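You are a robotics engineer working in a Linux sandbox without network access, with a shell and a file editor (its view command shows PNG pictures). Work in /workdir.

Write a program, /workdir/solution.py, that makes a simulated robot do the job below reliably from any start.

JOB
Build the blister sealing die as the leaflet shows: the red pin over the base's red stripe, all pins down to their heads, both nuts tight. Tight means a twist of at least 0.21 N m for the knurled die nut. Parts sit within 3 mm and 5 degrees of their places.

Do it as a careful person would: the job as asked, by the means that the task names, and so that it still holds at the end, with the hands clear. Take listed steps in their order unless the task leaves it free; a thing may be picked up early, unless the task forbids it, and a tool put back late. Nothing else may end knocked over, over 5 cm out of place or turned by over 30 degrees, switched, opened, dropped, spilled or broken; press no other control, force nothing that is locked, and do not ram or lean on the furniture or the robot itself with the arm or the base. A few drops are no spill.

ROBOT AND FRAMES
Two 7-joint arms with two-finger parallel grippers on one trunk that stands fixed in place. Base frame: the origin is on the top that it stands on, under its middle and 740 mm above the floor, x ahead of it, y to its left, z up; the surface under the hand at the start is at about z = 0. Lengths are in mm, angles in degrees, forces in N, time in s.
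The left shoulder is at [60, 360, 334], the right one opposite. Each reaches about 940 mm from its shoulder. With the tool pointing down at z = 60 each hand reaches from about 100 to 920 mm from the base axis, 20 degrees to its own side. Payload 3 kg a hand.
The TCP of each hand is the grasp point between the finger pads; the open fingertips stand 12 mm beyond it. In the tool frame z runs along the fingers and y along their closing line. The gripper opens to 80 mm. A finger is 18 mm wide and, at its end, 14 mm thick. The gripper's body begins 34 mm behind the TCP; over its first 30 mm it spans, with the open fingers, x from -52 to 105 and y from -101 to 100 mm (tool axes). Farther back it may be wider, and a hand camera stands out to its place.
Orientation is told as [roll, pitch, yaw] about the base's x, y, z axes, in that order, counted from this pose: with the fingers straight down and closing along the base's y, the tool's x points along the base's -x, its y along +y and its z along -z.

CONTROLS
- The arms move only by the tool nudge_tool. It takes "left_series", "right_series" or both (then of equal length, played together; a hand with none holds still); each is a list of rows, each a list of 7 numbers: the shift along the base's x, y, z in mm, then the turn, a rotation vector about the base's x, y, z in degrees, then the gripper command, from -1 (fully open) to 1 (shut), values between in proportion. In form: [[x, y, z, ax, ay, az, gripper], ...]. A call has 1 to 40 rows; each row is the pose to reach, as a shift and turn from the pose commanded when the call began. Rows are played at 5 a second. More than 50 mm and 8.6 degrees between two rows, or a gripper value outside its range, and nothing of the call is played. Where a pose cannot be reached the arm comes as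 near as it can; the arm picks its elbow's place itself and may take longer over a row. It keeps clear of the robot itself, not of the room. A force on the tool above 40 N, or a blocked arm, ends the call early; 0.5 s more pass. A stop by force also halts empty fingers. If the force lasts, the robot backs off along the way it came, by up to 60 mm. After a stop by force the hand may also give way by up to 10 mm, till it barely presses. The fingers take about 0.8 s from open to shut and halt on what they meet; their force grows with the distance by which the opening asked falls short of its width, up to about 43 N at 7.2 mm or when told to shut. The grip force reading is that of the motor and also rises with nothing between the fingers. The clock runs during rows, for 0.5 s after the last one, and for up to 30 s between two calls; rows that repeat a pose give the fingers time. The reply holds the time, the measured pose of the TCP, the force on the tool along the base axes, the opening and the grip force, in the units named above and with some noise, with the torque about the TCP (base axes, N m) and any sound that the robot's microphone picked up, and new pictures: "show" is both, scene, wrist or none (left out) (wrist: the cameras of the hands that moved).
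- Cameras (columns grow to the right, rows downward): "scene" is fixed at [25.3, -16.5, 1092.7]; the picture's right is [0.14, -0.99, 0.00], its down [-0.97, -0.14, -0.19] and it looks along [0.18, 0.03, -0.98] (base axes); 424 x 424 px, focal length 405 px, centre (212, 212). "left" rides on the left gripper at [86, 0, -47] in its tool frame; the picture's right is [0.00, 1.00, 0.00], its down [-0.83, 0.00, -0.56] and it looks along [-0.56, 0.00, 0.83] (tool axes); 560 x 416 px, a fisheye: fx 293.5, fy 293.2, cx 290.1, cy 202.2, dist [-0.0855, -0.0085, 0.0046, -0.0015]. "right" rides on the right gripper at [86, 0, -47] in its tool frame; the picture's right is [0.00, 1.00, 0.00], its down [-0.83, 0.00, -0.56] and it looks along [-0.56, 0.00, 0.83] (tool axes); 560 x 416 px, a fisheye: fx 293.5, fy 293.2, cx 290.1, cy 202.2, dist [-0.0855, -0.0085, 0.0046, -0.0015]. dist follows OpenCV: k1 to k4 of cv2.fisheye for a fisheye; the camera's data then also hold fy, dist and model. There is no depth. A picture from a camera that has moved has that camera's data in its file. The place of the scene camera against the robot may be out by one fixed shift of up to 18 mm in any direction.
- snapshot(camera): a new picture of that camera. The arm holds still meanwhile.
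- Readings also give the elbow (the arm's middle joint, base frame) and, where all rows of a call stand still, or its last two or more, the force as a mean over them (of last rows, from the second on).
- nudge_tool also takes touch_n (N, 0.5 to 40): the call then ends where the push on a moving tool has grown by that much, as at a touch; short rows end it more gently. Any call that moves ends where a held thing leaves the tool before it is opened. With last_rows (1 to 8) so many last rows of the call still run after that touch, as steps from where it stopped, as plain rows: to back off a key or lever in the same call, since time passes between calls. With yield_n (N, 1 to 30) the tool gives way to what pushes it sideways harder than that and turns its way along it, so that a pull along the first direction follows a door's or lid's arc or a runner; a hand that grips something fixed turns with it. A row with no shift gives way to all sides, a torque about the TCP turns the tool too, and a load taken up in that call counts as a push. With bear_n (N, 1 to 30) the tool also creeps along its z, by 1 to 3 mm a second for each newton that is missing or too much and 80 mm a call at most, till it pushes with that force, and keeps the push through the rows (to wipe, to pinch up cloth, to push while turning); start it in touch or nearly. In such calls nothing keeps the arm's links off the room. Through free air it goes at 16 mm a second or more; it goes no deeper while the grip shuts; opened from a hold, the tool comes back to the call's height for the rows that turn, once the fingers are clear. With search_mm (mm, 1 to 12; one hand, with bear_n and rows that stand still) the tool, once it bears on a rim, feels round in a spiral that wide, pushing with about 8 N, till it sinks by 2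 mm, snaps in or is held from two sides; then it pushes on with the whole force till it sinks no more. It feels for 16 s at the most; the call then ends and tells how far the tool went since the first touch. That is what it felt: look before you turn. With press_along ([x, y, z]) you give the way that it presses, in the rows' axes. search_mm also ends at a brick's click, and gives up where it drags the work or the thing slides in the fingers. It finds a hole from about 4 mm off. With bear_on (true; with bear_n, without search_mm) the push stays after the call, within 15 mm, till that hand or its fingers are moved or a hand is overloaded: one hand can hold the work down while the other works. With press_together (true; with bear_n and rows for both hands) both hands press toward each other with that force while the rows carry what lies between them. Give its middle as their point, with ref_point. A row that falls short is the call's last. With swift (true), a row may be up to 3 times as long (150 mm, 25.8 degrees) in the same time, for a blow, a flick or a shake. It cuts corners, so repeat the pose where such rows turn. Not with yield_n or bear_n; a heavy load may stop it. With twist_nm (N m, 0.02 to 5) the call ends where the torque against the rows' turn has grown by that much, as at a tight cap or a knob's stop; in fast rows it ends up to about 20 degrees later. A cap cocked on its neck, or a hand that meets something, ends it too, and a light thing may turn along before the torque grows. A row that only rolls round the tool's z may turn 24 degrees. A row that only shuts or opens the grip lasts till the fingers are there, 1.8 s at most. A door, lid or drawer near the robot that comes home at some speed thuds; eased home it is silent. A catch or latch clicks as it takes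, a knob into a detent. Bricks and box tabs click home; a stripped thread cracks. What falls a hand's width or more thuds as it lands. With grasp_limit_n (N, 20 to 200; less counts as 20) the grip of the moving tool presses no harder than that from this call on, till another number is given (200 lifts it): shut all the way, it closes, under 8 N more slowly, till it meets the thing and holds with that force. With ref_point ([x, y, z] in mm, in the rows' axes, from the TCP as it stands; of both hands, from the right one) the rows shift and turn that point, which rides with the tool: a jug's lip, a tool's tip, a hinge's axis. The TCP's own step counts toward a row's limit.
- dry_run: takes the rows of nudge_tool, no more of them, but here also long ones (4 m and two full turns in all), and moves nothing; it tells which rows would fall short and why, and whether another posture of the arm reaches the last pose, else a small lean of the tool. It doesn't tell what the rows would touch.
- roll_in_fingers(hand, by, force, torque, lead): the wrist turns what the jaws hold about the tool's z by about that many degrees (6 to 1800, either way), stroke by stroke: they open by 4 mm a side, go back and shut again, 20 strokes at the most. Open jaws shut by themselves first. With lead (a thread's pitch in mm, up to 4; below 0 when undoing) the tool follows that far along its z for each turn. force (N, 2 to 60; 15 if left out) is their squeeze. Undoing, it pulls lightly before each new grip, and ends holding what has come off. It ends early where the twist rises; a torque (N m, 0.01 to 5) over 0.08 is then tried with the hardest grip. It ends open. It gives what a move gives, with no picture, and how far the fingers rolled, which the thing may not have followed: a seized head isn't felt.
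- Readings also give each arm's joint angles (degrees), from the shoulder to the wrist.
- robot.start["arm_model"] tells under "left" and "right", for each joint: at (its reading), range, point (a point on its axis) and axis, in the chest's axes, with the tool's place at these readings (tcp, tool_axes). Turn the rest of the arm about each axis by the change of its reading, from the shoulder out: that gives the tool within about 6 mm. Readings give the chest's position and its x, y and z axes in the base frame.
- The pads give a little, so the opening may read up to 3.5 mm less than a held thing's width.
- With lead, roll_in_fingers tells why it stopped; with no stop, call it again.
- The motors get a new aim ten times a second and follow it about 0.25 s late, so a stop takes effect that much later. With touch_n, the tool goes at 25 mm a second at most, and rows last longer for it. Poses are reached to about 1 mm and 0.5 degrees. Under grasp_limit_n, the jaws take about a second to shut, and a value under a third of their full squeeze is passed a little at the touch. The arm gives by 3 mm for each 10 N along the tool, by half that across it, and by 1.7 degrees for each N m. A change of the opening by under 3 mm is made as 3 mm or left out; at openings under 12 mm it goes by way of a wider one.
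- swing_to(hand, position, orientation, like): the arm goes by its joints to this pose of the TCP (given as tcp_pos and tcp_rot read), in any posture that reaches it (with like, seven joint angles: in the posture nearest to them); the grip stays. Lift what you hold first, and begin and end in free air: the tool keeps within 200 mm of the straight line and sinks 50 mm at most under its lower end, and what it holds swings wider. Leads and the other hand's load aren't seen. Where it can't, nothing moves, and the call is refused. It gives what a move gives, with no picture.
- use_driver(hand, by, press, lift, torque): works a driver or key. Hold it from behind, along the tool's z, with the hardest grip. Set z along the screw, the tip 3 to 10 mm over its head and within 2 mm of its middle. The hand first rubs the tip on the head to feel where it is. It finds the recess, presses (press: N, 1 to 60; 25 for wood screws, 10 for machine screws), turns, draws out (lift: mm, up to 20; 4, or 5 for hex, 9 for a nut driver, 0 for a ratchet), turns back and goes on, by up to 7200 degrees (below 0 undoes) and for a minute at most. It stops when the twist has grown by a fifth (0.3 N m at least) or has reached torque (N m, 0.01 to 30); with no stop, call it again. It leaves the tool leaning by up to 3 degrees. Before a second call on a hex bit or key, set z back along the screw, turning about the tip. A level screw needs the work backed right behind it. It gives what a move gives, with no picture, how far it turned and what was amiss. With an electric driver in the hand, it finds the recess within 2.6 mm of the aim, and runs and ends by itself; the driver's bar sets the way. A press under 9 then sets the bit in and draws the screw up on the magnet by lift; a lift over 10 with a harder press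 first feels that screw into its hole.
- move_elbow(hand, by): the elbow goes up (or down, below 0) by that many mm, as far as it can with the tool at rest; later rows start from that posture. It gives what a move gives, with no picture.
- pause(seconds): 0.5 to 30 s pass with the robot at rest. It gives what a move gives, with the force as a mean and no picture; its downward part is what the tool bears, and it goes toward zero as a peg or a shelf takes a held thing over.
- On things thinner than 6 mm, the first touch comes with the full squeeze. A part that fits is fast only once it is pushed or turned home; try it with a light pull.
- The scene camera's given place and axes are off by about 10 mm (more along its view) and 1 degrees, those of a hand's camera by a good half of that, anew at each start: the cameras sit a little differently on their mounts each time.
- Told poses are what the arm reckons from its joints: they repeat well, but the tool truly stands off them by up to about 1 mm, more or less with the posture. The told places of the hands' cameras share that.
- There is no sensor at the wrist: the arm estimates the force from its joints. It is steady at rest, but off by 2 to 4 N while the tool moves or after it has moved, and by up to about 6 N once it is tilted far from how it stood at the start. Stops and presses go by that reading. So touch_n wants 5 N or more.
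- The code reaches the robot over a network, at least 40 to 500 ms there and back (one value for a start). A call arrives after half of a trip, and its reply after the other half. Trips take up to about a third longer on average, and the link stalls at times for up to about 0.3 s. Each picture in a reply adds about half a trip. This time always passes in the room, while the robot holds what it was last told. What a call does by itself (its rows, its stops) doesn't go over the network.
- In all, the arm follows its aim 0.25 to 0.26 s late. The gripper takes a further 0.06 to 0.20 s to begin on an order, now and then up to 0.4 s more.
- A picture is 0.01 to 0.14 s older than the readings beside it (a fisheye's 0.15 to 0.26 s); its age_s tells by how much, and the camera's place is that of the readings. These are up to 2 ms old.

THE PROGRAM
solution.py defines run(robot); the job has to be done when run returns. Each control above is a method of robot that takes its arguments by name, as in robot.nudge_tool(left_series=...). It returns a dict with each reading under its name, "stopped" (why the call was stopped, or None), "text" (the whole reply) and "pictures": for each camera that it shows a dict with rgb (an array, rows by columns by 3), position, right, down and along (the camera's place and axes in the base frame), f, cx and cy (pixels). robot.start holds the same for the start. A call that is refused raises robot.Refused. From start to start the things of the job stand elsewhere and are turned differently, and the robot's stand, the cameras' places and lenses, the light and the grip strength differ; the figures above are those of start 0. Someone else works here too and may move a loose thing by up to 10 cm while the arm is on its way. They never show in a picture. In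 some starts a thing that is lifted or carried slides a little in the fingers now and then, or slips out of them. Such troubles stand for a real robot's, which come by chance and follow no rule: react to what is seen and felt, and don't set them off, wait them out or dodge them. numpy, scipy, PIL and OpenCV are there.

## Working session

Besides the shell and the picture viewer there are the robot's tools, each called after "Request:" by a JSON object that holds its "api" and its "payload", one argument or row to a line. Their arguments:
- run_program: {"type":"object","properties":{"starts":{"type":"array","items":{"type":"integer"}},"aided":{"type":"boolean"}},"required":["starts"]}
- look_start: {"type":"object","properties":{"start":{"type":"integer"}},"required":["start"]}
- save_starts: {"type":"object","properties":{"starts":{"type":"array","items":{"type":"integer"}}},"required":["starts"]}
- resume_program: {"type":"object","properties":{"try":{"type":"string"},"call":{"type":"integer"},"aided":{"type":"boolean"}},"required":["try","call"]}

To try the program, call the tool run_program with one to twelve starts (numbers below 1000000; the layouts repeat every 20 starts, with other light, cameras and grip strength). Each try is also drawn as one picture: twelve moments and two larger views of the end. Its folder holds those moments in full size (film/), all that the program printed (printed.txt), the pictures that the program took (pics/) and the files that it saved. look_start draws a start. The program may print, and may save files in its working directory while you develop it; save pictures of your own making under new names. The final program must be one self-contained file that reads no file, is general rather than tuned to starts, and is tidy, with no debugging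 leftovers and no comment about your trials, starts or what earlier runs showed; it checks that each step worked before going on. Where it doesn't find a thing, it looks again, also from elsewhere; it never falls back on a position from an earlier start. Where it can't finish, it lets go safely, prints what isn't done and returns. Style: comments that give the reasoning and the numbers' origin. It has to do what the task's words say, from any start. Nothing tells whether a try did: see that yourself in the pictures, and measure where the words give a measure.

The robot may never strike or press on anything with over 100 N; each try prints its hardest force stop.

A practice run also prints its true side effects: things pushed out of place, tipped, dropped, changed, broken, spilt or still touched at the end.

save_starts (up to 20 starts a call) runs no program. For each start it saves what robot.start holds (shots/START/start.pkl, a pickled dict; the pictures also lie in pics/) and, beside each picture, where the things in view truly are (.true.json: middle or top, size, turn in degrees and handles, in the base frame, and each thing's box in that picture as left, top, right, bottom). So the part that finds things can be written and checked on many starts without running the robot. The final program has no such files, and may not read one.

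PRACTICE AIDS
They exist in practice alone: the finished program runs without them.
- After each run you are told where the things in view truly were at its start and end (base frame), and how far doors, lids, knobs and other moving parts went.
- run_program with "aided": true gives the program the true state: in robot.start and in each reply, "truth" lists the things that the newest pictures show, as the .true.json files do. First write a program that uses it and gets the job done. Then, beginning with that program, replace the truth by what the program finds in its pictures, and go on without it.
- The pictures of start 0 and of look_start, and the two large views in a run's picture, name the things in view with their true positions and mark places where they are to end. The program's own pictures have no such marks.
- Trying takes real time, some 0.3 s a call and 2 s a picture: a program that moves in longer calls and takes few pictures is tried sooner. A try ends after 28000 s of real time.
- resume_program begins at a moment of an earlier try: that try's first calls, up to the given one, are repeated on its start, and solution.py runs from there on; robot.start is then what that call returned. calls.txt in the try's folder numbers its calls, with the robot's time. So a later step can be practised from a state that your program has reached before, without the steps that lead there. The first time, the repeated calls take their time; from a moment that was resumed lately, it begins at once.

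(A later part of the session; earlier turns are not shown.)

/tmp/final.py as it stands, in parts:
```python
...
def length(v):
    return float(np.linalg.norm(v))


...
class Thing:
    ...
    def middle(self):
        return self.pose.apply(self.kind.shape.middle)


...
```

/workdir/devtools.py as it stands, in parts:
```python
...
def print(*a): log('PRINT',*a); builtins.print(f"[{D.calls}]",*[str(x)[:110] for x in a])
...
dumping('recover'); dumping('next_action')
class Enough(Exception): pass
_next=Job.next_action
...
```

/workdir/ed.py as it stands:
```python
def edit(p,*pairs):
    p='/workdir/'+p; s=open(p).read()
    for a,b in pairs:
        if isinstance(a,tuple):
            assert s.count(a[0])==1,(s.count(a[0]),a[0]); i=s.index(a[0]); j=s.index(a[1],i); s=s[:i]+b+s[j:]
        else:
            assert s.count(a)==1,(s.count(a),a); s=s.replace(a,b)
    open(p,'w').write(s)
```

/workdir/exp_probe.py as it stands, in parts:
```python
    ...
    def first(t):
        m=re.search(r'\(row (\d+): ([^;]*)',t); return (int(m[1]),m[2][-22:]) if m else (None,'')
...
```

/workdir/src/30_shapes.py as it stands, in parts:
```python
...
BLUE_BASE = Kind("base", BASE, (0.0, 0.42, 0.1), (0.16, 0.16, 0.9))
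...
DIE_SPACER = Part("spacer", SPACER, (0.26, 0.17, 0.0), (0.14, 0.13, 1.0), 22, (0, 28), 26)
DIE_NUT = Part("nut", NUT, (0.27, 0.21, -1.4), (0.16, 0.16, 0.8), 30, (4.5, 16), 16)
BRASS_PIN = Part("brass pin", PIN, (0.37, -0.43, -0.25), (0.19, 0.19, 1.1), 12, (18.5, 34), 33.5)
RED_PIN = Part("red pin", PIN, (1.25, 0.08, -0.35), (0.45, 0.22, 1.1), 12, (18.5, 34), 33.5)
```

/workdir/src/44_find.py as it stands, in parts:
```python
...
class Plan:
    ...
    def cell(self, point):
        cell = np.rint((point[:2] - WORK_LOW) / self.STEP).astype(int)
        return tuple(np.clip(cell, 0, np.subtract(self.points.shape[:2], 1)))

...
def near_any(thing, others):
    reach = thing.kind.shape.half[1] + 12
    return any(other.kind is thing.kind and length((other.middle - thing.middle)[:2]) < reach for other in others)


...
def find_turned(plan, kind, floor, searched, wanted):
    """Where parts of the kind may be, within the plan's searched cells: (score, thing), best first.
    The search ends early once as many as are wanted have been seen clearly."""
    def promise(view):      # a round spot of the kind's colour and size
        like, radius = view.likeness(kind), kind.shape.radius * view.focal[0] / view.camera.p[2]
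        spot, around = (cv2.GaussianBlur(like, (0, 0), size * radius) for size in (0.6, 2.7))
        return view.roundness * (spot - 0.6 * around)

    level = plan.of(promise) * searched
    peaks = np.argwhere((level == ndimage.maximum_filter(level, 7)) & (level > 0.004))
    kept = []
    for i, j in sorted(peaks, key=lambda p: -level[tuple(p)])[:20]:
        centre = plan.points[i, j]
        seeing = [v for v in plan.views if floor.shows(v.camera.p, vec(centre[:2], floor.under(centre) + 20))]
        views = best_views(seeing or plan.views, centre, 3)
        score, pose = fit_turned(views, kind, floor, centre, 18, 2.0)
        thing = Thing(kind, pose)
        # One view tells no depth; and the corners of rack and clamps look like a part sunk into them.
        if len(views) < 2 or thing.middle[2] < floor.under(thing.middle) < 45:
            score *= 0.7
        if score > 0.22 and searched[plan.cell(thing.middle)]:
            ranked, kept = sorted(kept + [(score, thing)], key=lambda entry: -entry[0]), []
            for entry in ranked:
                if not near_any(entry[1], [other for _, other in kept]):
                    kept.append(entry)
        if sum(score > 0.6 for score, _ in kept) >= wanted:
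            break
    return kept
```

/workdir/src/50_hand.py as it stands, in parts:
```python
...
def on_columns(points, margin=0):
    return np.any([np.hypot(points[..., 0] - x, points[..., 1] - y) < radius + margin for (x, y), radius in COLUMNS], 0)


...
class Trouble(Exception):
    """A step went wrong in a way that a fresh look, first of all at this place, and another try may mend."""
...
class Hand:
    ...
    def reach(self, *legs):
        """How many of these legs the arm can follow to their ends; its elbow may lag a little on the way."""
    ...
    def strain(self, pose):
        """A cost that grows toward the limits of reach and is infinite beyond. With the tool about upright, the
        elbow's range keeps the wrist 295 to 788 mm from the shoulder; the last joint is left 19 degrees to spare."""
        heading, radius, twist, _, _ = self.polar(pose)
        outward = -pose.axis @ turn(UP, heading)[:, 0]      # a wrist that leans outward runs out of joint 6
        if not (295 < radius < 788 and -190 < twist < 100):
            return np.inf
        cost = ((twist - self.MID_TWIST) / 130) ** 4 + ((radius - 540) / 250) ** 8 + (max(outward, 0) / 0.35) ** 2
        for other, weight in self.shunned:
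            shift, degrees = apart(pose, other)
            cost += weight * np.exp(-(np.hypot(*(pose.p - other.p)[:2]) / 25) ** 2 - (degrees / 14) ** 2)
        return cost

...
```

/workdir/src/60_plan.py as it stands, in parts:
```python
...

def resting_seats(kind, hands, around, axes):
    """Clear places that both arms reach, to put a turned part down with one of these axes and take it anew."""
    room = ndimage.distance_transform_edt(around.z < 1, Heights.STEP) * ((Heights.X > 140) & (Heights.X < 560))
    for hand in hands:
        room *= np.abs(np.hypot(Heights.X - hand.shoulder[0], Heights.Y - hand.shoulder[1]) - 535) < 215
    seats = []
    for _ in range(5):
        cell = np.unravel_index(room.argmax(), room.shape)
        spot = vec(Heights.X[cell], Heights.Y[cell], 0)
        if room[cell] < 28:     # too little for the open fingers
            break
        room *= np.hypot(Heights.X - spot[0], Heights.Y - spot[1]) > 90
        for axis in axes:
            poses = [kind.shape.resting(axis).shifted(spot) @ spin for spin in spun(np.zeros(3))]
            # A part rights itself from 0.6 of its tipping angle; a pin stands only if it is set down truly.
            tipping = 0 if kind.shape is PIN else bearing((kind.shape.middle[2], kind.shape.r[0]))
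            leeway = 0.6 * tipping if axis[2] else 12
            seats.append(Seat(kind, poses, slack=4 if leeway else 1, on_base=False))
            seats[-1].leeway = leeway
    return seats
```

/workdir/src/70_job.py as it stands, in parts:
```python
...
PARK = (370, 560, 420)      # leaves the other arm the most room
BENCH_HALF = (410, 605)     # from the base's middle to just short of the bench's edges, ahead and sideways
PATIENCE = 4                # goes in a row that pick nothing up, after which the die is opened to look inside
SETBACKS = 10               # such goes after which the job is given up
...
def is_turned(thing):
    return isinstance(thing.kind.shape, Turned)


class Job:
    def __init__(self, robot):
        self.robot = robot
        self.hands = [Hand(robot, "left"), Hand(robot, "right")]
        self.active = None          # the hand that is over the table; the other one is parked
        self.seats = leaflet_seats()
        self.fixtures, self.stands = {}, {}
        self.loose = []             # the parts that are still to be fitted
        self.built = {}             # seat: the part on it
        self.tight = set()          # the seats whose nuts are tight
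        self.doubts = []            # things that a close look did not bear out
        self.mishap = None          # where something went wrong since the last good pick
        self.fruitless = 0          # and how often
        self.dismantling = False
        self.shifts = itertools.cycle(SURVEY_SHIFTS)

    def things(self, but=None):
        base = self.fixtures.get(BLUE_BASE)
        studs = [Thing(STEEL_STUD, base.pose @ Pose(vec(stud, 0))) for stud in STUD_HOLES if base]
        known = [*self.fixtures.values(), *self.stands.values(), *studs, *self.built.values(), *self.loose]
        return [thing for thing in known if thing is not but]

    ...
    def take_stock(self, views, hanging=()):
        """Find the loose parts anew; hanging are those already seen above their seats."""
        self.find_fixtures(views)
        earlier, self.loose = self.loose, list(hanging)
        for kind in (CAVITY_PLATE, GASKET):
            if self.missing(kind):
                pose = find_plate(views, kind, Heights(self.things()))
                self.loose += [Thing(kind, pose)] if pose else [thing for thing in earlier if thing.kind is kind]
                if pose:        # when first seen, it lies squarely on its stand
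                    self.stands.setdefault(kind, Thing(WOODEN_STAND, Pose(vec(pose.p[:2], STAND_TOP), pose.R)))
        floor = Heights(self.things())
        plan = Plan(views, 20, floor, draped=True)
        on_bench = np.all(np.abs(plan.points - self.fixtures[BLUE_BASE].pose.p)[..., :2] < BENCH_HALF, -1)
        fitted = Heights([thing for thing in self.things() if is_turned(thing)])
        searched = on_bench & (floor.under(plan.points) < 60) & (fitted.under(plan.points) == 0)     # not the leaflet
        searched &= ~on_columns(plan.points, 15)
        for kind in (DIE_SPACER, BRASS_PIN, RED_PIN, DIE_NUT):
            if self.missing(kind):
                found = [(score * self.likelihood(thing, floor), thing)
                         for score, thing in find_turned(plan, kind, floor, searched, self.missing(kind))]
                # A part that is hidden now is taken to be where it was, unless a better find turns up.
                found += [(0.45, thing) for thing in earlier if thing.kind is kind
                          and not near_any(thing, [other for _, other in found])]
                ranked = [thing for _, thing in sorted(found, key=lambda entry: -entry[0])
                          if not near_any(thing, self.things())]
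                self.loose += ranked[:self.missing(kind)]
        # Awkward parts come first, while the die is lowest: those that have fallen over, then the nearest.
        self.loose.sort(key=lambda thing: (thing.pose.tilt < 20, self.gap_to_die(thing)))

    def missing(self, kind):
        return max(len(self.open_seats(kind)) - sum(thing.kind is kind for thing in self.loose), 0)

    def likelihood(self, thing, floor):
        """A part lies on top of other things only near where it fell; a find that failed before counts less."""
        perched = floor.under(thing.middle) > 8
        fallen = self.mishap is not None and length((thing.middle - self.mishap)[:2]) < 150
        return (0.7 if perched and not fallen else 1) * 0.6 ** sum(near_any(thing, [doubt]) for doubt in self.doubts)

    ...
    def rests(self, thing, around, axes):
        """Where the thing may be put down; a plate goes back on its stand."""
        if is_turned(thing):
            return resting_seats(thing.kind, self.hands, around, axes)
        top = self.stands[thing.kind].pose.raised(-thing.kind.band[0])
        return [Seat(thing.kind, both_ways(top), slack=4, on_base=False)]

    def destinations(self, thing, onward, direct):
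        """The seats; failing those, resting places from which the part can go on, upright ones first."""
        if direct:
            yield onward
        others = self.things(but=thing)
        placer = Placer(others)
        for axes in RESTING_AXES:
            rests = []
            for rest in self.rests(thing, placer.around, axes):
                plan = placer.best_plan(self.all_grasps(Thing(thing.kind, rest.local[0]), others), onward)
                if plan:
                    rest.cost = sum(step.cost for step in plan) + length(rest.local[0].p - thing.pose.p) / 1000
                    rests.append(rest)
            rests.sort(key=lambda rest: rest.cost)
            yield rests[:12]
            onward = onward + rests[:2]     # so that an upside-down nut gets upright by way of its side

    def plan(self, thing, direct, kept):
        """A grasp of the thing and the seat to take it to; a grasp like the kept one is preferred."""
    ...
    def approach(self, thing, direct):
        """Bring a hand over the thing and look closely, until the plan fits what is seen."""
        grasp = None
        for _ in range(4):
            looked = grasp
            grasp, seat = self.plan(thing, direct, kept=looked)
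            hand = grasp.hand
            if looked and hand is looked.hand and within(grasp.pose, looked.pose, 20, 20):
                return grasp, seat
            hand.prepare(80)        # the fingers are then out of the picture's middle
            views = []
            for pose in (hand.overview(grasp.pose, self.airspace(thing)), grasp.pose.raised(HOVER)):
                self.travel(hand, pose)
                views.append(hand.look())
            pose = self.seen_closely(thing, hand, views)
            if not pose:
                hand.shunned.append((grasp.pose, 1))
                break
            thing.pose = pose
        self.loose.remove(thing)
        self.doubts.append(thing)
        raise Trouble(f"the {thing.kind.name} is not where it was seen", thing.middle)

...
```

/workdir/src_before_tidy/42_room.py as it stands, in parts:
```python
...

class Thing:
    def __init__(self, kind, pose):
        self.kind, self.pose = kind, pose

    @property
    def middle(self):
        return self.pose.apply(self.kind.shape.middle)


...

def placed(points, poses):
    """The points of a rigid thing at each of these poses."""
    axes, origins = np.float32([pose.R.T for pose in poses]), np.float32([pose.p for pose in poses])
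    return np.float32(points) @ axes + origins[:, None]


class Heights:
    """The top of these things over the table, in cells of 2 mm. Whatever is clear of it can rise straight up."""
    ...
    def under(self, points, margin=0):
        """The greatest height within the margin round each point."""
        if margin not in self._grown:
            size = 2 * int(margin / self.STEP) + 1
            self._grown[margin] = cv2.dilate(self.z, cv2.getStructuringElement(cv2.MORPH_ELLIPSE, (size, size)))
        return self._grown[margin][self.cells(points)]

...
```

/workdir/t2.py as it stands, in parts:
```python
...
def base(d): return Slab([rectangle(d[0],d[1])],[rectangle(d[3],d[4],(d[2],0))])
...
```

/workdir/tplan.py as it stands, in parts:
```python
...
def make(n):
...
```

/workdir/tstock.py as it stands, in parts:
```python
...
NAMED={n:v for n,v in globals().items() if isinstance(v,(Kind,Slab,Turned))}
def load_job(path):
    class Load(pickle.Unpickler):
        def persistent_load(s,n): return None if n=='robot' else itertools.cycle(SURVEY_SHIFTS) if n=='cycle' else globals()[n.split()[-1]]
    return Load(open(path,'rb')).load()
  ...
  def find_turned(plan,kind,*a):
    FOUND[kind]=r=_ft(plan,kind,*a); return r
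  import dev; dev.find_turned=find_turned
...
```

View /workdir/start0/pics/000_scene.png

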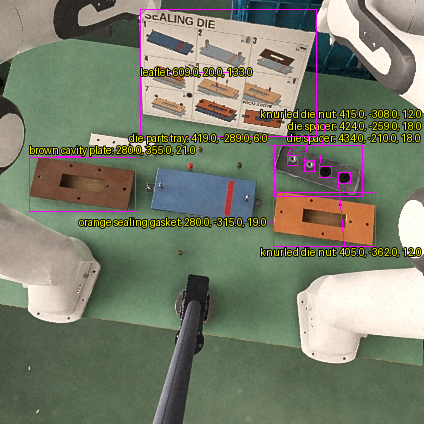

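```bash
cd /workdir && cp -r src src_026 && python - <<'E'
from ed import edit
edit('src/42_room.py',
('''class Thing:
    def __init__(self, kind, pose):
        self.kind, self.pose = kind, pose
''','''class Thing:
    def __init__(self, kind, pose, score=1.0):
        self.kind, self.pose, self.score = kind, pose, score        # score: how well it was seen
'''))
edit('src/44_find.py',
('''    """Where parts of the kind may be, within the plan's searched cells: (score, thing), best first.
''','''    """The things that may be parts of the kind, within the plan's searched cells, best first.
'''),
('''        thing = Thing(kind, pose)
        # One view''','''        thing = Thing(kind, pose, score)
        # One view'''),
(('''            score *= 0.7
        if score > 0.22''','''    return kept'''),
'''            thing.score *= 0.7
        if thing.score > 0.22 and searched[plan.cell(thing.middle)]:
            ranked, kept = sorted(kept + [thing], key=lambda other: -other.score), []
            for other in ranked:
                if not near_any(other, kept):
                    kept.append(other)
        if sum(other.score > 0.6 for other in kept) >= wanted:
            break
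'''))
edit('src/70_job.py',
(('''        for kind in (DIE_SPACER, BRASS_PIN, RED_PIN, DIE_NUT):
            if self.missing(kind):''','''        # Awkward parts come first'''),
'''        found = [thing for kind in (DIE_SPACER, BRASS_PIN, RED_PIN, DIE_NUT) if self.missing(kind)
                 for thing in find_turned(plan, kind, floor, searched, self.missing(kind))]
        # A part that is hidden now is taken to be where it was, unless a better find turns up.
        found += [Thing(thing.kind, thing.pose, min(thing.score, 0.45)) for thing in earlier
                  if is_turned(thing) and not near_any(thing, found)]
        for thing in sorted(found, key=lambda thing: -thing.score * self.likelihood(thing, floor)):
            # One part may pass for two kinds; the better fit has then come first.
            twice = any(length(other.middle - thing.middle) < 8 for other in self.loose if is_turned(other))
            if self.missing(thing.kind) and not twice and not near_any(thing, self.things()):
                self.loose.append(thing)
'''),
('''            self.dismantling = False
            raise Trouble("the die is taken''','''            self.dismantling, self.doubts, self.mishap = False, [], None
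            raise Trouble("the die is taken'''),
('''            thing.pose = pose
        self.loose.remove(thing)''','''            thing.pose, thing.score = pose, 1.0
        self.loose.remove(thing)'''))
E
cat rv.py | head -40; cat dev.py | head; grep -n "find_turned" *.py | grep -v solution
```

```text
# load the views of a run: views(run) -> list of View with .meta
from dev import *
import json,os
def views(run,lo=0,hi=9999):
    f=open(f'/workdir/runs/{run}/views.pkl','rb'); M=[]
    while True:
        try: M.append(pickle.load(f))
        except EOFError: break
    P=[p for p in sorted(glob.glob(f'/workdir/runs/{run}/pics/*.png'),key=lambda p:int(os.path.basename(p).split('_')[0])) if not os.path.basename(p).startswith('000')]
    assert len(P)>=len(M),(len(P),len(M))
    out=[]
    for m,p in zip(M,P):
        if not lo<=m['call']<=hi: continue
        j=json.load(open(p[:-4]+'.json')); j['rgb']=np.array(Image.open(p).convert('RGB'))
        v=View(j,Pose(m['p'],m['R']),m['width'],m['mount']); v.meta=m; v.file=p; out.append(v)
    return out
def crop(v,point,size=60,out=240):
    u=v.project(vec(point)[None])[0]; im=cv2.getRectSubPix(v.rgb,(size,size),(float(u[0]),float(u[1])))
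    return cv2.resize(im,(out,out),interpolation=cv2.INTER_CUBIC)
import re
def stock(run,call):
    """things of the last take_stock at or before this call (fixtures only), from the log"""
    txt=open(f'/workdir/runs/{run}/log.txt').read(); out={}
    for m in re.finditer(r'\[(\d+) \d+s\] take_stock \n((?:      .*\n)+)',txt):
        if int(m[1])>call and out: break
        for l in m[2].split('\n'):
            k={'leaflet':PAPER,'tray':GREY_TRAY,'rack':WHITE_RACK,'base':BLUE_BASE}.get(l.split('[')[0].strip())
            if k: out[k]=Thing(k,Pose(vec([float(x) for x in l.split('[')[1].split(']')[0].split()]),turn(UP,float(l.split('yaw')[1]))))
    T=list(out.values()); b=out[BLUE_BASE].pose
    for s in (-1,1): T.append(Thing(WOODEN_STAND,Pose([b.p[0]-20,b.p[1]+s*335,16],b.R)))
    return T+[Thing(STEEL_STUD,b@Pose(vec(s,0))) for s in STUD_HOLES]
def truth_of(V):
    T={}
    for v in V:
        for t in v.meta['truth']: T[(t['name'],round(t['centre'][0]),round(t['centre'][1]))]=t
    return list(T.values())
def plates_of(T):
    return [Thing(CAVITY_PLATE if 'cav' in t['name'] else GASKET,Pose(vec(t['centre'][:2],t['centre'][2]+t['size'][2]/2),turn(UP,t['yaw']))) for t in T if 'cavity' in t['name'] or 'gasket' in t['name']]
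import glob,pickle,sys,time
from PIL import Image
for f in sorted(glob.glob('/workdir/src/*.py')): exec(compile(open(f).read(),f,'exec'))
np.set_printoptions(suppress=True,linewidth=200,precision=2)
DATA=sorted(glob.glob('/workdir/runs/00[78]_start*/data.pkl'),key=lambda s:int(s.split('start')[1].split('/')[0]))
def loadset(f):
    L=pickle.load(open(f,'rb'))
    for e in L: e['v']=View(e['pic'],Pose(e['pos'],tool(e['rot'][2],e['rot'][1],e['rot'][0])),e['width'],np.zeros(6))
    T={}
    for e in L:
devtools.py:66:after(None,'find_turned',lambda r,p,k,*a:f"{k.name} "+' '.join(f"{s:.2f}@{t.middle.round().astype(int)}/{t.pose.tilt:.0f}" for s,t in r[:6]))
t6.py:17:        t0=time.time(); F=find_turned(PL,k,H); out=[]
tcase.py:13:    dev.fit_turned=f; t0=time.process_time(); found=find_turned(plan,kind,floor,searched,9); dev.fit_turned=_f
ts.py:1:# offline test of find_turned on recorded surveys:  ts.py run [run...]
ts.py:22:            found=find_turned(plan,k,floor); near=lambda t,th:length((vec(t['centre'])-th.middle)[:2])<9
tstock.py:20:  part,parts=int(sys.argv[1]),int(sys.argv[2]); _ft=find_turned; FOUND={}
tstock.py:21:  def find_turned(plan,kind,*a):
tstock.py:23:  import dev; dev.find_turned=find_turned
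```

```bash
cd /workdir && grep -n "PRINT\|FORCED\|STATE\|find_turned" runs/026_start6/log.txt | sed -E 's/ cpu.*//' | cut -c1-210 | awk -F'[' '{n=$2+0} n>=380' | head -70
```

```text
292:[423 600s] find_turned brass pin 0.79@[190 -67  18]/0 0.77@[399 -50  18]/0 0.68@[560 142  19]/0
293:[423 600s] find_turned red pin 0.67@[361  64  18]/0
294:[423 600s] find_turned nut 0.88@[ 434 -265   13]/0 0.84@[ 436 -320   13]/0
308:[423 600s] STATE next_action
327:[444 645s] PRINT the gasket slipped out of the fingers
328:[444 645s] STATE recover
349:[504 724s] find_turned brass pin 0.82@[190 -67  18]/0 0.78@[399 -50  18]/0 0.73@[559 142  18]/0
350:[504 724s] find_turned red pin 0.72@[362  65  18]/0
351:[504 724s] find_turned nut 0.85@[ 434 -265   12]/0 0.85@[ 436 -320   13]/0
365:[504 724s] STATE next_action
395:[537 780s] STATE next_action
420:[566 809s] STATE next_action
445:[595 839s] STATE next_action
458:[612 859s] FORCED DROP brass pin
460:[613 864s] PRINT the brass pin slipped out of the fingers
461:[613 864s] STATE recover
483:[673 939s] find_turned brass pin 0.56@[305 -39  19]/90 0.33@[ 352 -135   23]/24 0.30@[ 258 -335   18]/109 0.28@[319 335  15]/51 0.28@[248 338  10]/117 0.25@[ 322 -324   18]/0
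484:[673 939s] find_turned red pin 0.69@[363  65  18]/0
485:[673 939s] find_turned nut 0.79@[ 436 -320   12]/0 0.78@[ 434 -265   12]/0
496:[673 939s] STATE next_action
497:[673 939s] PRINT no way was found to take a brass pin
498:[673 939s] STATE recover
521:[734 1043s] find_turned brass pin 0.46@[305 -39  19]/90 0.28@[ 352 -122   18]/0 0.28@[ 250 -335   17]/111 0.27@[363  65  17]/0 0.25@[352 -26  22]/41 0.25@[ 249 -491    6]/90
522:[734 1043s] find_turned red pin 0.73@[361  63  18]/0
523:[734 1043s] find_turned nut 0.83@[ 434 -265   12]/0 0.82@[ 436 -319   13]/0
534:[734 1043s] STATE next_action
535:[734 1043s] PRINT no way was found to take a brass pin
536:[734 1043s] STATE recover
559:[795 1148s] find_turned brass pin 0.59@[305 -39  19]/90 0.33@[246 338  12]/123 0.30@[ 258 -334    9]/90 0.28@[313 334  19]/128 0.27@[353 -44  30]/0 0.25@[ 301 -334   13]/128
560:[795 1148s] find_turned red pin 0.71@[361  64  18]/0
561:[795 1148s] find_turned nut 0.84@[ 433 -265   12]/0 0.77@[ 436 -320   12]/0
572:[795 1148s] STATE next_action
573:[795 1148s] PRINT no way was found to take a brass pin
574:[795 1148s] STATE recover
597:[856 1250s] find_turned brass pin 0.50@[306 -39  18]/90 0.28@[312 340   6]/90 0.27@[ 353 -125   35]/25 0.27@[ 312 -335   16]/122 0.27@[353 -23  17]/32 0.25@[ 249 -334   19]/113
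598:[856 1250s] find_turned red pin 0.71@[362  65  18]/0
599:[856 1250s] find_turned nut 0.81@[ 436 -320   12]/0 0.80@[ 434 -265   12]/0
610:[856 1250s] STATE next_action
634:[882 1310s] STATE next_action
657:[907 1347s] STATE next_action
680:[932 1375s] STATE next_action
697:[952 1408s] FORCED DROP cavity plate
699:[953 1411s] PRINT the cavity plate slipped out of the fingers
700:[953 1411s] STATE recover
722:[1014 1487s] find_turned brass pin 0.87@[437 -46  18]/0 0.76@[453  23  18]/0 0.52@[305 -39  19]/90 0.28@[316 335  15]/55 0.28@[243 336  15]/53 0.26@[ 278 -470   13]/102
723:[1014 1487s] find_turned red pin 0.69@[363  64  18]/0
724:[1014 1487s] find_turned nut 0.84@[ 436 -320   13]/0 0.83@[ 434 -265   13]/0
738:[1014 1487s] STATE next_action
765:[1043 1553s] STATE next_action
766:[1043 1553s] PRINT the die is taken apart as far as it can be
767:[1043 1553s] STATE recover
791:[1105 1630s] find_turned brass pin 0.78@[437 -47  18]/0 0.67@[453  23  18]/0 0.50@[306 -39  18]/90 0.27@[ 278 -469   10]/90 0.24@[ 279 -359   22]/92
792:[1105 1630s] find_turned red pin 0.75@[363  64  18]/0
793:[1105 1630s] find_turned nut 0.84@[ 434 -265   13]/0 0.84@[ 436 -320   13]/0
808:[1105 1630s] STATE next_action
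840:[1140 1708s] STATE next_action
871:[1174 1756s] STATE next_action
880:[1186 1781s] PRINT the brass pin is not where it was seen
881:[1186 1781s] STATE recover
904:[1247 1863s] find_turned brass pin 0.70@[452  23  19]/0 0.69@[437 -46  18]/0 0.48@[306 -39  19]/90 0.28@[362  63  17]/0 0.27@[ 256 -334   13]/111 0.25@[ 310 -334   12]/117
905:[1247 1863s] find_turned red pin 0.72@[361  63  17]/0
906:[1247 1863s] find_turned nut 0.82@[ 436 -319   12]/0 0.80@[ 434 -265   12]/0
919:[1247 1863s] STATE next_action
925:[1256 1895s] PRINT the brass pin is not where it was seen
926:[1256 1895s] STATE recover
954:[1322 1987s] find_turned brass pin 0.80@[437 -47  18]/0 0.74@[453  24  18]/0 0.47@[306 -39  18]/90 0.26@[ 261 -335   17]/93 0.24@[ 267 -487    9]/90 0.23@[ 316 -334   11]/127
955:[1322 1987s] find_turned red pin 0.65@[362  64  18]/0
956:[1322 1987s] find_turned nut 0.81@[ 434 -265   12]/0 0.78@[ 436 -320   13]/0
969:[1322 1987s] STATE next_action
977:[1333 2034s] PRINT the brass pin is not where it was seen
```

```bash
cd /workdir && python - <<'E'
from ed import edit
edit('devtools.py',('''f"{s:.2f}@{t.middle.round().astype(int)}/{t.pose.tilt:.0f}" for s,t in r[:6]''','''f"{t.score:.2f}@{t.middle.round().astype(int)}/{t.pose.tilt:.0f}" for t in r[:6]'''),
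('class Enough(Exception): pass','Thing.score=1.0\nclass Enough(Exception): pass'))
edit('tstock.py',("FOUND[kind]=r=_ft(plan,kind,*a); return r","r=_ft(plan,kind,*a); FOUND[kind]=[(t.score,t) for t in r]; return r"),
("def load_job(path):","Thing.score=1.0\ndef load_job(path):"))
E
cat tst.py tmap.py tplan.py tmc.py; grep -n "PRINT\|FORCED\|STATE\|PLAN" runs/026_start3/log.txt | sed -E 's/ cpu.*//' | cut -c1-230 | awk -F'[' '{n=$2+0} n>=440 && n<=800' | head -50
```

```text
# tst.py run call [x y z az tilt]: plan the next part from a saved state
from tstock import *
from tplan import tp
for arg in sys.argv[1:]:
    run,n,*o=arg.split(); j=load_job(f'runs/{run}/state_next_action_{n}.pkl')
    def wr(t,*plan): j.last=plan; return True
    j.within_reach=wr; k=j.open_seats()[0].kind; j.forget_shunned()
    if o:
        x,y,z,az,tilt=map(float,o); ax=turn(UP,az)@turn([0,1,0],tilt)@UP; th=Thing(k,Pose(vec(x,y,z)-ax*k.shape.height/2,shortest_turn(UP,ax))) if k.shape is not PLATE else Thing(k,Pose(vec(x,y,z),turn(UP,az)))
        j.loose=[t for t in j.loose if t.kind is not k]+[th]
    else: th=next(t for t in j.loose if t.kind is k)
    t0=time.time()
    try: j.plan(th,True,None); g,s,p=j.last; print(arg,k.name,g.hand.side,f"{g.cost:.1f}+{p.cost:.1f} span {g.span} {tp(g.pose)} -> {tp(p.part@g.held.inverse())} {'' if s.on_base else 'REST'} {time.time()-t0:.1f}s")
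    except Trouble as e: print(arg,e)
# map of onward cost for a lying pin over the table
from tstock import *
run=sys.argv[2]
for n in states(run,'next_action'):
    j=load_job(f'runs/{run}/state_next_action_{n}.pkl')
    if len(j.built)>=6: break
j.forget_shunned(); j.loose=[t for t in j.loose if t.kind is not BRASS_PIN]
others=j.things(); P=Placer(others); seats=j.open_seats(BRASS_PIN)
room=ndimage.distance_transform_edt(P.around.z<1,2)
def px(x,y): return int(650-y),int(700-x)
X,Y=np.meshgrid(700-np.arange(640),650-np.arange(1300),indexing='ij')
z=P.around.under(np.dstack([X,Y,0*X]).astype(float)); im=np.uint8(255-np.where(z>0,40+np.minimum(z,70)*1.5,0)); im=cv2.cvtColor(im,cv2.COLOR_GRAY2BGR)
t0=time.time()
for x in range(150,640,45):
    for y in range(-585,586,45):
        if room[P.around.cells(vec(x,y))]<28: continue
        cv2.circle(im,px(x,y),1,(0,0,0),-1)
        for d in circle(8):
            pose=PIN.resting(d).shifted(vec(x,y,0)); plan=P.best_plan(j.all_grasps(Thing(BRASS_PIN,pose),others),seats)
            if plan:
                c=plan[0].cost+plan[2].cost
                cv2.line(im,px(x,y),px(x+18*d[0],y+18*d[1]),(0,0,255) if plan[0].hand.side=='left' else (255,0,0),4 if c<5.5 else 2 if c<7.5 else 1)
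print(run,seats[0].local[0].p,time.time()-t0); cv2.imwrite(sys.argv[1],im)
# offline planner test on all layouts, with a fake robot that only says yes to dry runs
from dev import *
import json
class Fake:
    class Refused(Exception): pass
    def __init__(s,st): s.start=st
def layout(n):
    T={}
    for f in glob.glob(f'/workdir/shots/{n}/**/*.true.json',recursive=True):
        d=json.load(open(f)); d=d if isinstance(d,list) else d.get('things',d)
        for t in d: T[(t['name'],round(t['centre'][0]),round(t['centre'][1]))]=t
    return list(T.values())
def tp(p):
    r=Rotation.from_matrix(p.R@TOOL_DOWN).as_euler('xyz',degrees=True); return f"{p.p.round()} {r[1:].round()}"
def make(n):
    j=Job(Fake(pickle.load(open(f'/workdir/shots/{n}/start.pkl','rb')))); T=layout(n); 
    
    def wr(t,*plan): j.last=plan; return True
    j.within_reach=wr
    for t in T:
        c=vec(t['centre']); nm=t['name']; R=turn(UP,t['yaw'])
        if 'cavity' in nm:
            B=Pose([c[0]+20,c[1]-335,12],turn(UP,-90)); j.fixtures[BLUE_BASE]=Thing(BLUE_BASE,B)
            for h in j.hands: h.base=B
        if 'cavity' in nm or 'gasket' in nm:
            j.loose.append(Thing(CAVITY_PLATE if 'cav' in nm else GASKET,Pose(vec(c[:2],t['foot_top_z'][1]),R))); j.stands[nm]=Thing(WOODEN_STAND,Pose(vec(c[:2],16),R))
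        elif 'leaflet' in nm: j.fixtures[PAPER]=Thing(PAPER,Pose(vec(c[:2],0),R)@Pose([0,-100,0]))
        elif 'tray' in nm: j.fixtures[GREY_TRAY]=Thing(GREY_TRAY,Pose(vec(c[:2],12),R))
        else:
            k=BRASS_PIN if 'brass' in nm else RED_PIN if 'red' in nm else DIE_NUT if 'nut' in nm else DIE_SPACER
            ax=turn([1,0,0] if t['tilt']>60 else [0,-1,0],t['tilt'])@UP
            j.loose.append(Thing(k,k.shape.resting(ax).shifted(vec(c[:2],4 if k in(DIE_NUT,DIE_SPACER) else 0))))
    die=j.fixtures[BLUE_BASE].pose
    j.loose.sort(key=lambda thing: (thing.pose.tilt < 20, length(np.maximum(np.abs(die.local(thing.middle)[:2]) - BASE.half, 0))))
    return j
def simulate(j,verbose=True):
    n=0
    while j.open_seats() and n<20:
        n+=1; seats=j.open_seats(j.open_seats()[0].kind); th=next((t for t in j.loose if t.kind is seats[0].kind),None)
        if th is None: j.built[seats[0]]=Thing(seats[0].kind,seats[0].home(j.hands[0])); continue
        t0=time.time(); hem=seats[0].kind is CAVITY_PLATE and j.hemmed_in()
        if hem: th=hem[0]; seats=j.open_seats(th.kind); print('   hemmed',th.pose.p)
        try: j.plan(th,not hem,None); g,s,p=j.last
        except Trouble as e: print('   FAIL',e,th.pose.p); j.loose.remove(th); continue
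        j.active=g.hand
        if verbose or g.cost+p.cost>1.5 or not s.on_base: print(f"   {th.kind.name[:6]:6} {g.hand.side[0]} {g.cost:.1f}+{p.cost:.1f} {tp(g.pose)} -> {tp(p.part@g.held.inverse())} short {p.short:.0f} {'' if s.on_base else 'REST'} {time.time()-t0:.1f}s")
        th.pose=p.part
        if s.on_base: j.loose.remove(th); j.built[s]=th
if __name__=='__main__':
    for n in map(int,sys.argv[2:]): print(n); simulate(make(n),sys.argv[1]=='v')
# tmc.py kind n seed: fallen parts at random places; how many have no plan
from tplan import *
k={'b':BRASS_PIN,'s':DIE_SPACER,'n':DIE_NUT}[sys.argv[1]]; rng=np.random.default_rng(int(sys.argv[3])); fails=0; rest=0; N=int(sys.argv[2]); t00=time.process_time()
for it in range(N):
    n=int(rng.integers(20)); j=make(n); B=j.fixtures[BLUE_BASE].pose
    j.fixtures[WHITE_RACK]=Thing(WHITE_RACK,Pose([B.p[0]+110,120,30],turn(UP,-90))) if False else Thing(WHITE_RACK,Pose([B.p[0]+110,120 if B.p[1]<-50 else 270,30],turn(UP,-90)))
    upto={'s':0,'b':4+int(rng.integers(3)),'n':8}[sys.argv[1]]
    for s in j.seats[:upto]:
        th=next((t for t in j.loose if t.kind is s.kind),None)
        if th: j.loose.remove(th)
        j.built[s]=Thing(s.kind,s.home(j.hands[0]))
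    old=next((t for t in j.loose if t.kind is k),None)
    if old: j.loose.remove(old)
    H=Heights(j.things())
    while True:
        src=old.pose.p if old else vec(400,0,0); p=vec((src+rng.random()*(B.p-src))[:2]+rng.normal(0,45,2),0)
        ax=turn(UP,rng.uniform(0,360))[:,0] if k is not DIE_NUT or rng.random()<0.3 else UP*rng.choice([-1,1])
        pose=k.shape.resting(ax).shifted(p); z=H.under(pose.apply(k.shape.bulk))
        if np.ptp(z)<1 and z[0]<60 and not on_columns(pose.apply(k.shape.bulk),5).any(): break
    th=Thing(k,pose.raised(z[0])); j.loose.append(th)
    if len(sys.argv)>4:
        if it not in map(int,sys.argv[4:]): continue
        G=j.all_grasps(th,j.things(but=th),True); print(it,'grasps',len(G),[f"{g.hand.side[0]} {g.cost:.1f} {tp(g.pose)}" for g in sorted(G,key=lambda g:g.cost)[:3]])
        if G: print('   rests',[len(r) for r in j.destinations(th,j.open_seats(k),False)])
    try: j.plan(th,True,None); rest+=not j.last[1].on_base
    except Trouble as e:
        fails+=1; print('FAIL it',it,'layout',n,'at',th.middle.round(),'az',round(bearing(ax)),'tilt',round(th.pose.tilt),'rel die',(th.middle-B.p).round()[:2],'leaf',j.fixtures[PAPER].pose.local(th.middle).round()[:2],'tray',j.fixtures[GREY_TRAY].pose.local(th.middle).round()[:2],flush=True)
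print(k.name,'fails',fails,'rest',rest,'of',N,f'{(time.process_time()-t00)/N:.1f}s each')
335:[445 666s] STATE next_action
346:[456 713s] within_reach PLAN brass pin at [399.1  74.6   6.2] tilt 90.0 az 11 yaw -79.3 -> left cost 0.8+1.6 grasp [424.9  79.5  15.1] rpy [ 0.  10.  10.7] place [137.  -56.7  14.8] rpy [  -7.6    9.9 -136.3] short 2.3 REST
351:[465 724s] within_reach PLAN brass pin at [399.7  74.6   5.8] tilt 90.0 az 13 yaw -77.3 -> left cost -0.1+1.5 grasp [425.3  80.4  15.1] rpy [ 0.  10.  12.7] place [137.  -56.7  15.3] rpy [  -7.6    9.9 -136.3] short 1.8 REST
359:[473 758s] FORCED DROP brass pin
361:[474 762s] PRINT the brass pin slipped out of the fingers
362:[474 762s] STATE recover
399:[534 841s] STATE next_action
400:[535 841s] within_reach PLAN brass pin at [413.1  27.5   6.2] tilt 90.0 az 172 yaw 82.5 -> right cost 1.2+2.1 grasp [387.1  31.   16.3] rpy [ 0.  20.  -7.5] place [137.1 -56.8  16. ] rpy [ 8.  19.8 47.7] short 3.0 REST
404:[543 878s] within_reach PLAN brass pin at [413.1  27.4   5.3] tilt 90.0 az 172 yaw 81.9 -> right cost 1.0+1.8 grasp [391.1  30.5  15.1] rpy [ 0.  10.  -8.1] place [139.9 -53.9  15.7] rpy [ 7.6  9.9 46.3] short 1.4 REST
422:[560 921s] STATE next_action
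449:[587 1019s] within_reach PLAN brass pin at [195.6 170.4   0.2] tilt 0.0 yaw 0.0 -> right cost 0.3+0.0 grasp [195.6 170.4  33.7] rpy [  0.   0. 120.] place [344.6  60.6  70.6] rpy [  0.    0.  104.9] short 0.0 
454:[596 1033s] within_reach PLAN brass pin at [194.8 169.7   0.9] tilt 0.0 yaw 0.0 -> right cost -0.6+0.0 grasp [194.8 169.7  34.4] rpy [  0.   0. 120.] place [344.6  60.6  70.6] rpy [  0.    0.  104.9] short 0.0 
474:[616 1057s] STATE next_action
497:[639 1068s] within_reach PLAN brass pin at [559.8 322.3   1.4] tilt 0.0 yaw 0.0 -> left cost 0.0+0.0 grasp [559.8 322.3  34.9] rpy [  0.   0. -45.] place [345.  -19.2  71.1] rpy [   0.     0.  -105.2] short 0.0 
500:[646 1150s] within_reach PLAN brass pin at [559.3 324.4   0.5] tilt 0.0 yaw 0.0 -> left cost -0.6+0.0 grasp [559.3 324.4  34. ] rpy [  0.   0. -45.] place [345.  -19.2  71.1] rpy [   0.     0.  -105.2] short 0.0 
521:[667 1177s] STATE next_action
541:[686 1177s] PRINT no way was found to take a brass pin
542:[686 1177s] STATE recover
576:[745 1320s] STATE next_action
599:[767 1355s] PRINT no way was found to take a brass pin
600:[767 1355s] STATE recover
```

```bash
cd /workdir && python - <<'E'
from ed import edit
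edit('src/42_room.py',
('''def placed(points, poses):''','''def on_bench(points, base):
    """Which points are over the bench, whose edges are 430 ahead of the base's middle and 630 to its sides."""
    return np.all(np.abs(points - base.p)[..., :2] < (410, 605), -1)


def placed(points, poses):'''))
edit('src/70_job.py',
('''BENCH_HALF = (410, 605)     # from the base's middle to just short of the bench's edges, ahead and sideways
''',''),
('''        on_bench = np.all(np.abs(plan.points - self.fixtures[BLUE_BASE].pose.p)[..., :2] < BENCH_HALF, -1)
        fitted = Heights([thing for thing in self.things() if is_turned(thing)])
        searched = on_bench & (floor.under(plan.points) < 60) & (fitted.under(plan.points) == 0)     # not the leaflet
        searched &= ~on_columns(plan.points, 15)
''','''        fitted = Heights([thing for thing in self.things() if is_turned(thing)])
        searched = (floor.under(plan.points) < 60) & (fitted.under(plan.points) == 0)       # not the leaflet
        searched &= on_bench(plan.points, self.fixtures[BLUE_BASE].pose) & ~on_columns(plan.points, 15)
'''),
("            yield rests[:12]\n","            yield rests\n"))
edit('src/60_plan.py',
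(('''def resting_seats(kind, hands, around, axes):''','''        for axis in axes:'''),
'''def resting_spots(hands, around):
    """The roomiest places on the bench: four that both arms reach, and for each arm one in its easy reach."""
    places = np.dstack([Heights.X, Heights.Y, around.z])
    clear = (around.z < 1) & on_bench(places, hands[0].base) & ~on_columns(places) & (Heights.X > 110)
    room = ndimage.distance_transform_edt(clear, Heights.STEP)
    radii = [np.linalg.norm((places - hand.shoulder)[..., :2], axis=-1) for hand in hands]
    shared = np.all([(320 < radius) & (radius < 750) for radius in radii], 0)
    for zone in 4 * [shared] + [(400 < radius) & (radius < 650) for radius in radii]:
        cell = np.unravel_index((room * zone).argmax(), room.shape)
        if zone[cell] and room[cell] > 28:      # enough for the open fingers
            yield places[cell]
            room *= np.linalg.norm(places - places[cell], axis=-1) > 90


def resting_seats(kind, hands, around, axes):
    """Places to put a turned part down with one of these axes, and take it anew."""
    seats = []
    for spot in resting_spots(hands, around):
'''))
edit('src/50_hand.py',
('''        for other, weight in self.shunned:''','''        cost += (max(-self.sign * heading - 78, 0) / 4) ** 2     # farther inward, the arm meets the camera's pole
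        for other, weight in self.shunned:'''))
E
cat > /tmp/t.py <<'E'
import sys; sys.path.insert(0,'/workdir')
from tplan import *
for n in range(0,20,2):
    j=make(n); print(n,j.fixtures[BLUE_BASE].pose.p[:2],[tuple(int(x) for x in s[:2]) for s in resting_spots(j.hands,Heights(j.things()))])
E
python /tmp/t.py; python tst.py "026_start3 667" "026_start3 445" "026_start3 534"; grep -n "dry" runs/026_start3/log.txt | sed -n 1,30p | cut -c1-220
```

```text
0 [300.  20.] [(432, 290), (428, 200), (176, -60), (174, 30), (522, 424), (570, -446)]
2 [250. -30.] [(498, 248), (370, 128), (370, 10), (354, 232), (498, 418), (502, -478)]
4 [300.  20.] [(538, -218), (434, -98), (176, -60), (174, 30), (490, 468), (576, -452)]
6 [300. -80.] [(476, 264), (438, 180), (436, 24), (174, -60), (522, 342), (542, -518)]
8 [ 250. -130.] [(382, 124), (512, 238), (580, 176), (378, 34), (530, 346), (512, -588)]
10 [ 250. -130.] [(470, 266), (536, 204), (408, 198), (392, 312), (522, 340), (512, -588)]
12 [ 250. -130.] [(430, 292), (506, 242), (384, 212), (382, 82), (512, 332), (492, -568)]
14 [ 300. -130.] [(598, 152), (434, 290), (434, 112), (410, 200), (564, 332), (578, -606)]
16 [300. -30.] [(450, 280), (426, 64), (428, -96), (176, -60), (544, 408), (560, -488)]
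18 [ 300. -130.] [(472, 266), (434, 184), (544, 210), (430, -60), (548, 316), (572, -598)]
026_start3 667 brass pin left 14.1+5.8 span 17 [136. -56.  17.] [  40. -120.] -> [268.  21.  64.] [-50. 180.]  1.6s
026_start3 445 brass pin left 0.6+0.5 span 12 [425.  79.  14.] [ 0. 11.] -> [519. 468.  13.] [  0. -90.] REST 23.5s
026_start3 534 brass pin left 2.0+0.5 span 12 [391.  30.  15.] [-10. 172.] -> [521. 472.  15.] [-10. -91.] REST 28.4s
339:[449 704s]   dry left hand would fall short: row 25, 26 (row 25: the arm would meet the robot's body; short by 7.0 mm and 0.0 degrees; another posture of the arm reaches the last pose)
342:[452 708s]   dry right hand would fall short: row 25, 26 (row 25: the arm would meet the robot's body; short by 9.0 mm and 0.0 degrees; another posture of the arm reaches the last pose)
343:[453 708s]   dry right hand would fall short: row 25, 26 (row 25: the arm would meet the robot's body; short by 9.0 mm and 0.0 degrees; another posture of the arm reaches the last pose)
428:[566 933s]   dry left hand would fall short: row 13, 14 (row 13: the arm would meet the robot's body; short by 17.0 mm and 0.0 degrees; another posture of the arm reaches the last pose)
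429:[567 933s]   dry left hand would fall short: row 9, 11, 12, 13, 14, 15 (row 9: the arm would meet the robot's body; short by 16.0 mm and 3.0 degrees; another posture of the arm reaches th
430:[568 933s]   dry left hand would fall short: row 9, 10, 11, 12, 13, 14, 15, 16 (row 9: the arm would meet the other arm; short by 53.0 mm and 7.0 degrees; another posture of the arm reach
431:[569 933s]   dry left hand would fall short: row 9, 11, 12, 13, 14, 15 (row 9: the arm would meet the robot's body; short by 16.0 mm and 3.0 degrees; another posture of the arm reaches th
432:[570 933s]   dry left hand would fall short: row 9, 10, 11, 12, 13, 14, 15, 16 (row 9: the arm would meet the other arm; short by 91.0 mm and 15.0 degrees; another posture of the arm reac
433:[571 933s]   dry left hand would fall short: row 13, 14 (row 13: the arm would meet the robot's body; short by 17.0 mm and 0.0 degrees; another posture of the arm reaches the last pose)
434:[572 933s]   dry left hand would fall short: row 9, 11, 12, 13, 14, 15 (row 9: the arm would meet the robot's body; short by 16.0 mm and 3.0 degrees; another posture of the arm reaches th
435:[573 933s]   dry left hand would fall short: row 9, 10, 11, 12, 13, 14, 15, 16 (row 9: the arm would meet the other arm; short by 53.0 mm and 7.0 degrees; another posture of the arm reach
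436:[574 933s]   dry left hand would fall short: row 9, 10, 11, 12, 13, 14, 15, 16 (row 9: the arm would meet the other arm; short by 91.0 mm and 15.0 degrees; another posture of the arm reac
437:[575 933s]   dry left hand would fall short: row 9, 11, 12, 13, 14, 15 (row 9: the arm would meet the robot's body; short by 16.0 mm and 3.0 degrees; another posture of the arm reaches th
438:[576 933s]   dry left hand would fall short: row 9, 10, 11, 12, 13, 14, 15, 16 (row 9: the arm would meet the other arm; short by 53.0 mm and 7.0 degrees; another posture of the arm reach
439:[577 933s]   dry left hand would fall short: row 13, 14 (row 13: the arm would meet the robot's body; short by 17.0 mm and 0.0 degrees; another posture of the arm reaches the last pose)
440:[578 933s]   dry left hand would fall short: row 9, 11, 12, 13, 14, 15 (row 9: the arm would meet the robot's body; short by 16.0 mm and 3.0 degrees; another posture of the arm reaches th
441:[579 933s]   dry left hand would fall short: row 9, 10, 11, 12, 13, 14 (row 9: the arm would meet the other arm; short by 78.0 mm and 13.0 degrees; another posture of the arm reaches the 
442:[580 933s]   dry left hand would fall short: row 9, 10, 11, 12, 13, 14, 15, 16 (row 9: the arm would meet the other arm; short by 53.0 mm and 7.0 degrees; another posture of the arm reach
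443:[581 933s]   dry left hand would fall short: row 9, 11, 12, 13, 14, 15 (row 9: the arm would meet the robot's body; short by 16.0 mm and 3.0 degrees; another posture of the arm reaches th
444:[582 933s]   dry left hand would fall short: row 9, 10, 11, 12, 13, 14, 15, 16 (row 9: the arm would meet the other arm; short by 91.0 mm and 15.0 degrees; another posture of the arm reac
445:[583 933s]   dry left hand would fall short: row 9, 10, 11, 12, 13, 14, 15, 16 (row 9: the arm would meet the other arm; short by 53.0 mm and 7.0 degrees; another posture of the arm reach
446:[584 933s]   dry left hand would fall short: row 9, 11, 12, 13, 14, 15 (row 9: the arm would meet the robot's body; short by 16.0 mm and 3.0 degrees; another posture of the arm reaches th
478:[620 1068s]   dry left hand would fall short: row 13, 14 (row 13: the arm would meet the robot's body; short by 18.0 mm and 0.0 degrees; another posture of the arm reaches the last pose)
479:[621 1068s]   dry left hand would fall short: row 9, 11, 12, 13, 14, 15 (row 9: the arm would meet the robot's body; short by 16.0 mm and 3.0 degrees; another posture of the arm reaches th
480:[622 1068s]   dry left hand would fall short: row 9, 10, 11, 12, 13, 14, 15, 16 (row 9: the arm would meet the other arm; short by 53.0 mm and 7.0 degrees; another posture of the arm reach
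481:[623 1068s]   dry left hand would fall short: row 9, 11, 12, 13, 14, 15 (row 9: the arm would meet the robot's body; short by 16.0 mm and 3.0 degrees; another posture of the arm reaches th
482:[624 1068s]   dry left hand would fall short: row 9, 10, 11, 12, 13, 14, 15, 16 (row 9: the arm would meet the other arm; short by 91.0 mm and 15.0 degrees; another posture of the arm reac
483:[625 1068s]   dry left hand would fall short: row 13, 14 (row 13: the arm would meet the robot's body; short by 18.0 mm and 0.0 degrees; another posture of the arm reaches the last pose)
484:[626 1068s]   dry left hand would fall short: row 9, 11, 12, 13, 14, 15 (row 9: the arm would meet the robot's body; short by 16.0 mm and 3.0 degrees; another posture of the arm reaches th
485:[627 1068s]   dry left hand would fall short: row 9, 10, 11, 12, 13, 14, 15, 16 (row 9: the arm would meet the other arm; short by 53.0 mm and 7.0 degrees; another posture of the arm reach
```

```bash
cd /workdir && (python tplan.py v 0 1 2 3 4 5 6 7 8 9 > /tmp/pa.txt 2>&1 &) ; python tplan.py v 10 11 12 13 14 15 16 17 18 19 > /tmp/pb.txt 2>&1; sleep 20; cat /tmp/pa.txt /tmp/pb.txt | awk '/^[0-9]/{print; next} {split($0,a," "); for(i in a) if (a[i] ~ /^[0-9.-]+\+[0-9.]+$/){split(a[i],b,"+"); if (b[1]+b[2]>2.0) print}} /FAIL|hemmed|REST/{print}' | uniq | cut -c1-150
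```

```text
0
1
2
   brass  l 0.1+0.0 [413. 256.  14.] [  0. -90.] -> [470. 370.  14.] [  0. -90.] short 0 REST 23.2s
   brass  l 3.5+2.7 [470. 370.  17.] [ 40. -90.] -> [300. -60.  63.] [ -50. -120.] short 7  2.1s
3
4
5
6
   brass  l 1.5+0.6 [560. 143.  34.] [-30. -75.] -> [344. -40.  70.] [ -30. -105.] short 0  0.5s
7
8
   nut    r 0.2+0.0 [ 387. -426.   20.] [ 0. 45.] -> [410. 184.  16.] [  0. 105.] short 0 REST 8.0s
9
10
   nut    r 0.6+0.1 [ 352. -468.   20.] [ 10. -45.] -> [408. 200.  16.] [ 10. 150.] short 0 REST 8.6s
11
   nut    r 0.8+0.0 [ 401. -473.   20.] [  0. -30.] -> [440. 172.  16.] [ 0. 90.] short 0 REST 7.6s
12
   hemmed [323.83 -58.     1.2 ]
   brass  l 0.2+0.5 [308. -58.  28.] [  10. -180.] -> [383.  85.  31.] [ -27. -105.] short 0 REST 4.1s
13
   nut    r 0.4+0.0 [ 351. -490.   20.] [ 0. 30.] -> [408. 184.  16.] [  0. 105.] short 0 REST 6.8s
14
   nut    r 0.7+0.0 [ 434. -487.   20.] [ 0. 30.] -> [459. 168.  16.] [  0. 105.] short 0 REST 7.3s
15
   nut    r 0.7+0.0 [ 389. -499.   20.] [ 0. 30.] -> [367.  84.  16.] [  0. 105.] short 0 REST 6.9s
16
17
   brass  l 2.3+0.0 [231.  94.  34.] [0. 0.] -> [345. -16.  70.] [   0. -105.] short 0  0.5s
18
   nut    r 0.1+0.0 [ 420. -474.   20.] [  0. -30.] -> [418.  80.  16.] [ 0. 90.] short 0 REST 7.0s
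19
   brass  l 2.1+0.0 [ 231. -196.   34.] [0. 0.] -> [ 345. -116.   70.] [   0. -105.] short 0  0.4s
```

```bash
cd /workdir && for r in 026_start2 026_start10; do echo == $r; grep -n "PRINT" runs/$r/log.txt | cut -c1-120 | head -20; done
```

```text
== 026_start2
158:[192 352s] PRINT the left arm was held up: out of reach
242:[295 517s] PRINT the brass pin slipped out of the fingers
299:[377 665s] PRINT the brass pin slipped out of the fingers
414:[524 946s] PRINT the brass pin slipped out of the fingers
467:[603 1110s] PRINT the brass pin slipped out of the fingers
700:[902 1633s] PRINT The die is built and both nuts are tight.
== 026_start10
66:[92 139s] PRINT the spacer slipped out of the fingers
155:[203 345s] PRINT the spacer slipped out of the fingers
215:[282 481s] PRINT the spacer slipped out of the fingers
304:[394 668s] PRINT the spacer slipped out of the fingers
427:[543 901s] PRINT the gasket was not gripped
480:[611 1002s] PRINT the left arm was held up: out of reach
777:[964 1515s] PRINT The die is built and both nuts are tight.
```

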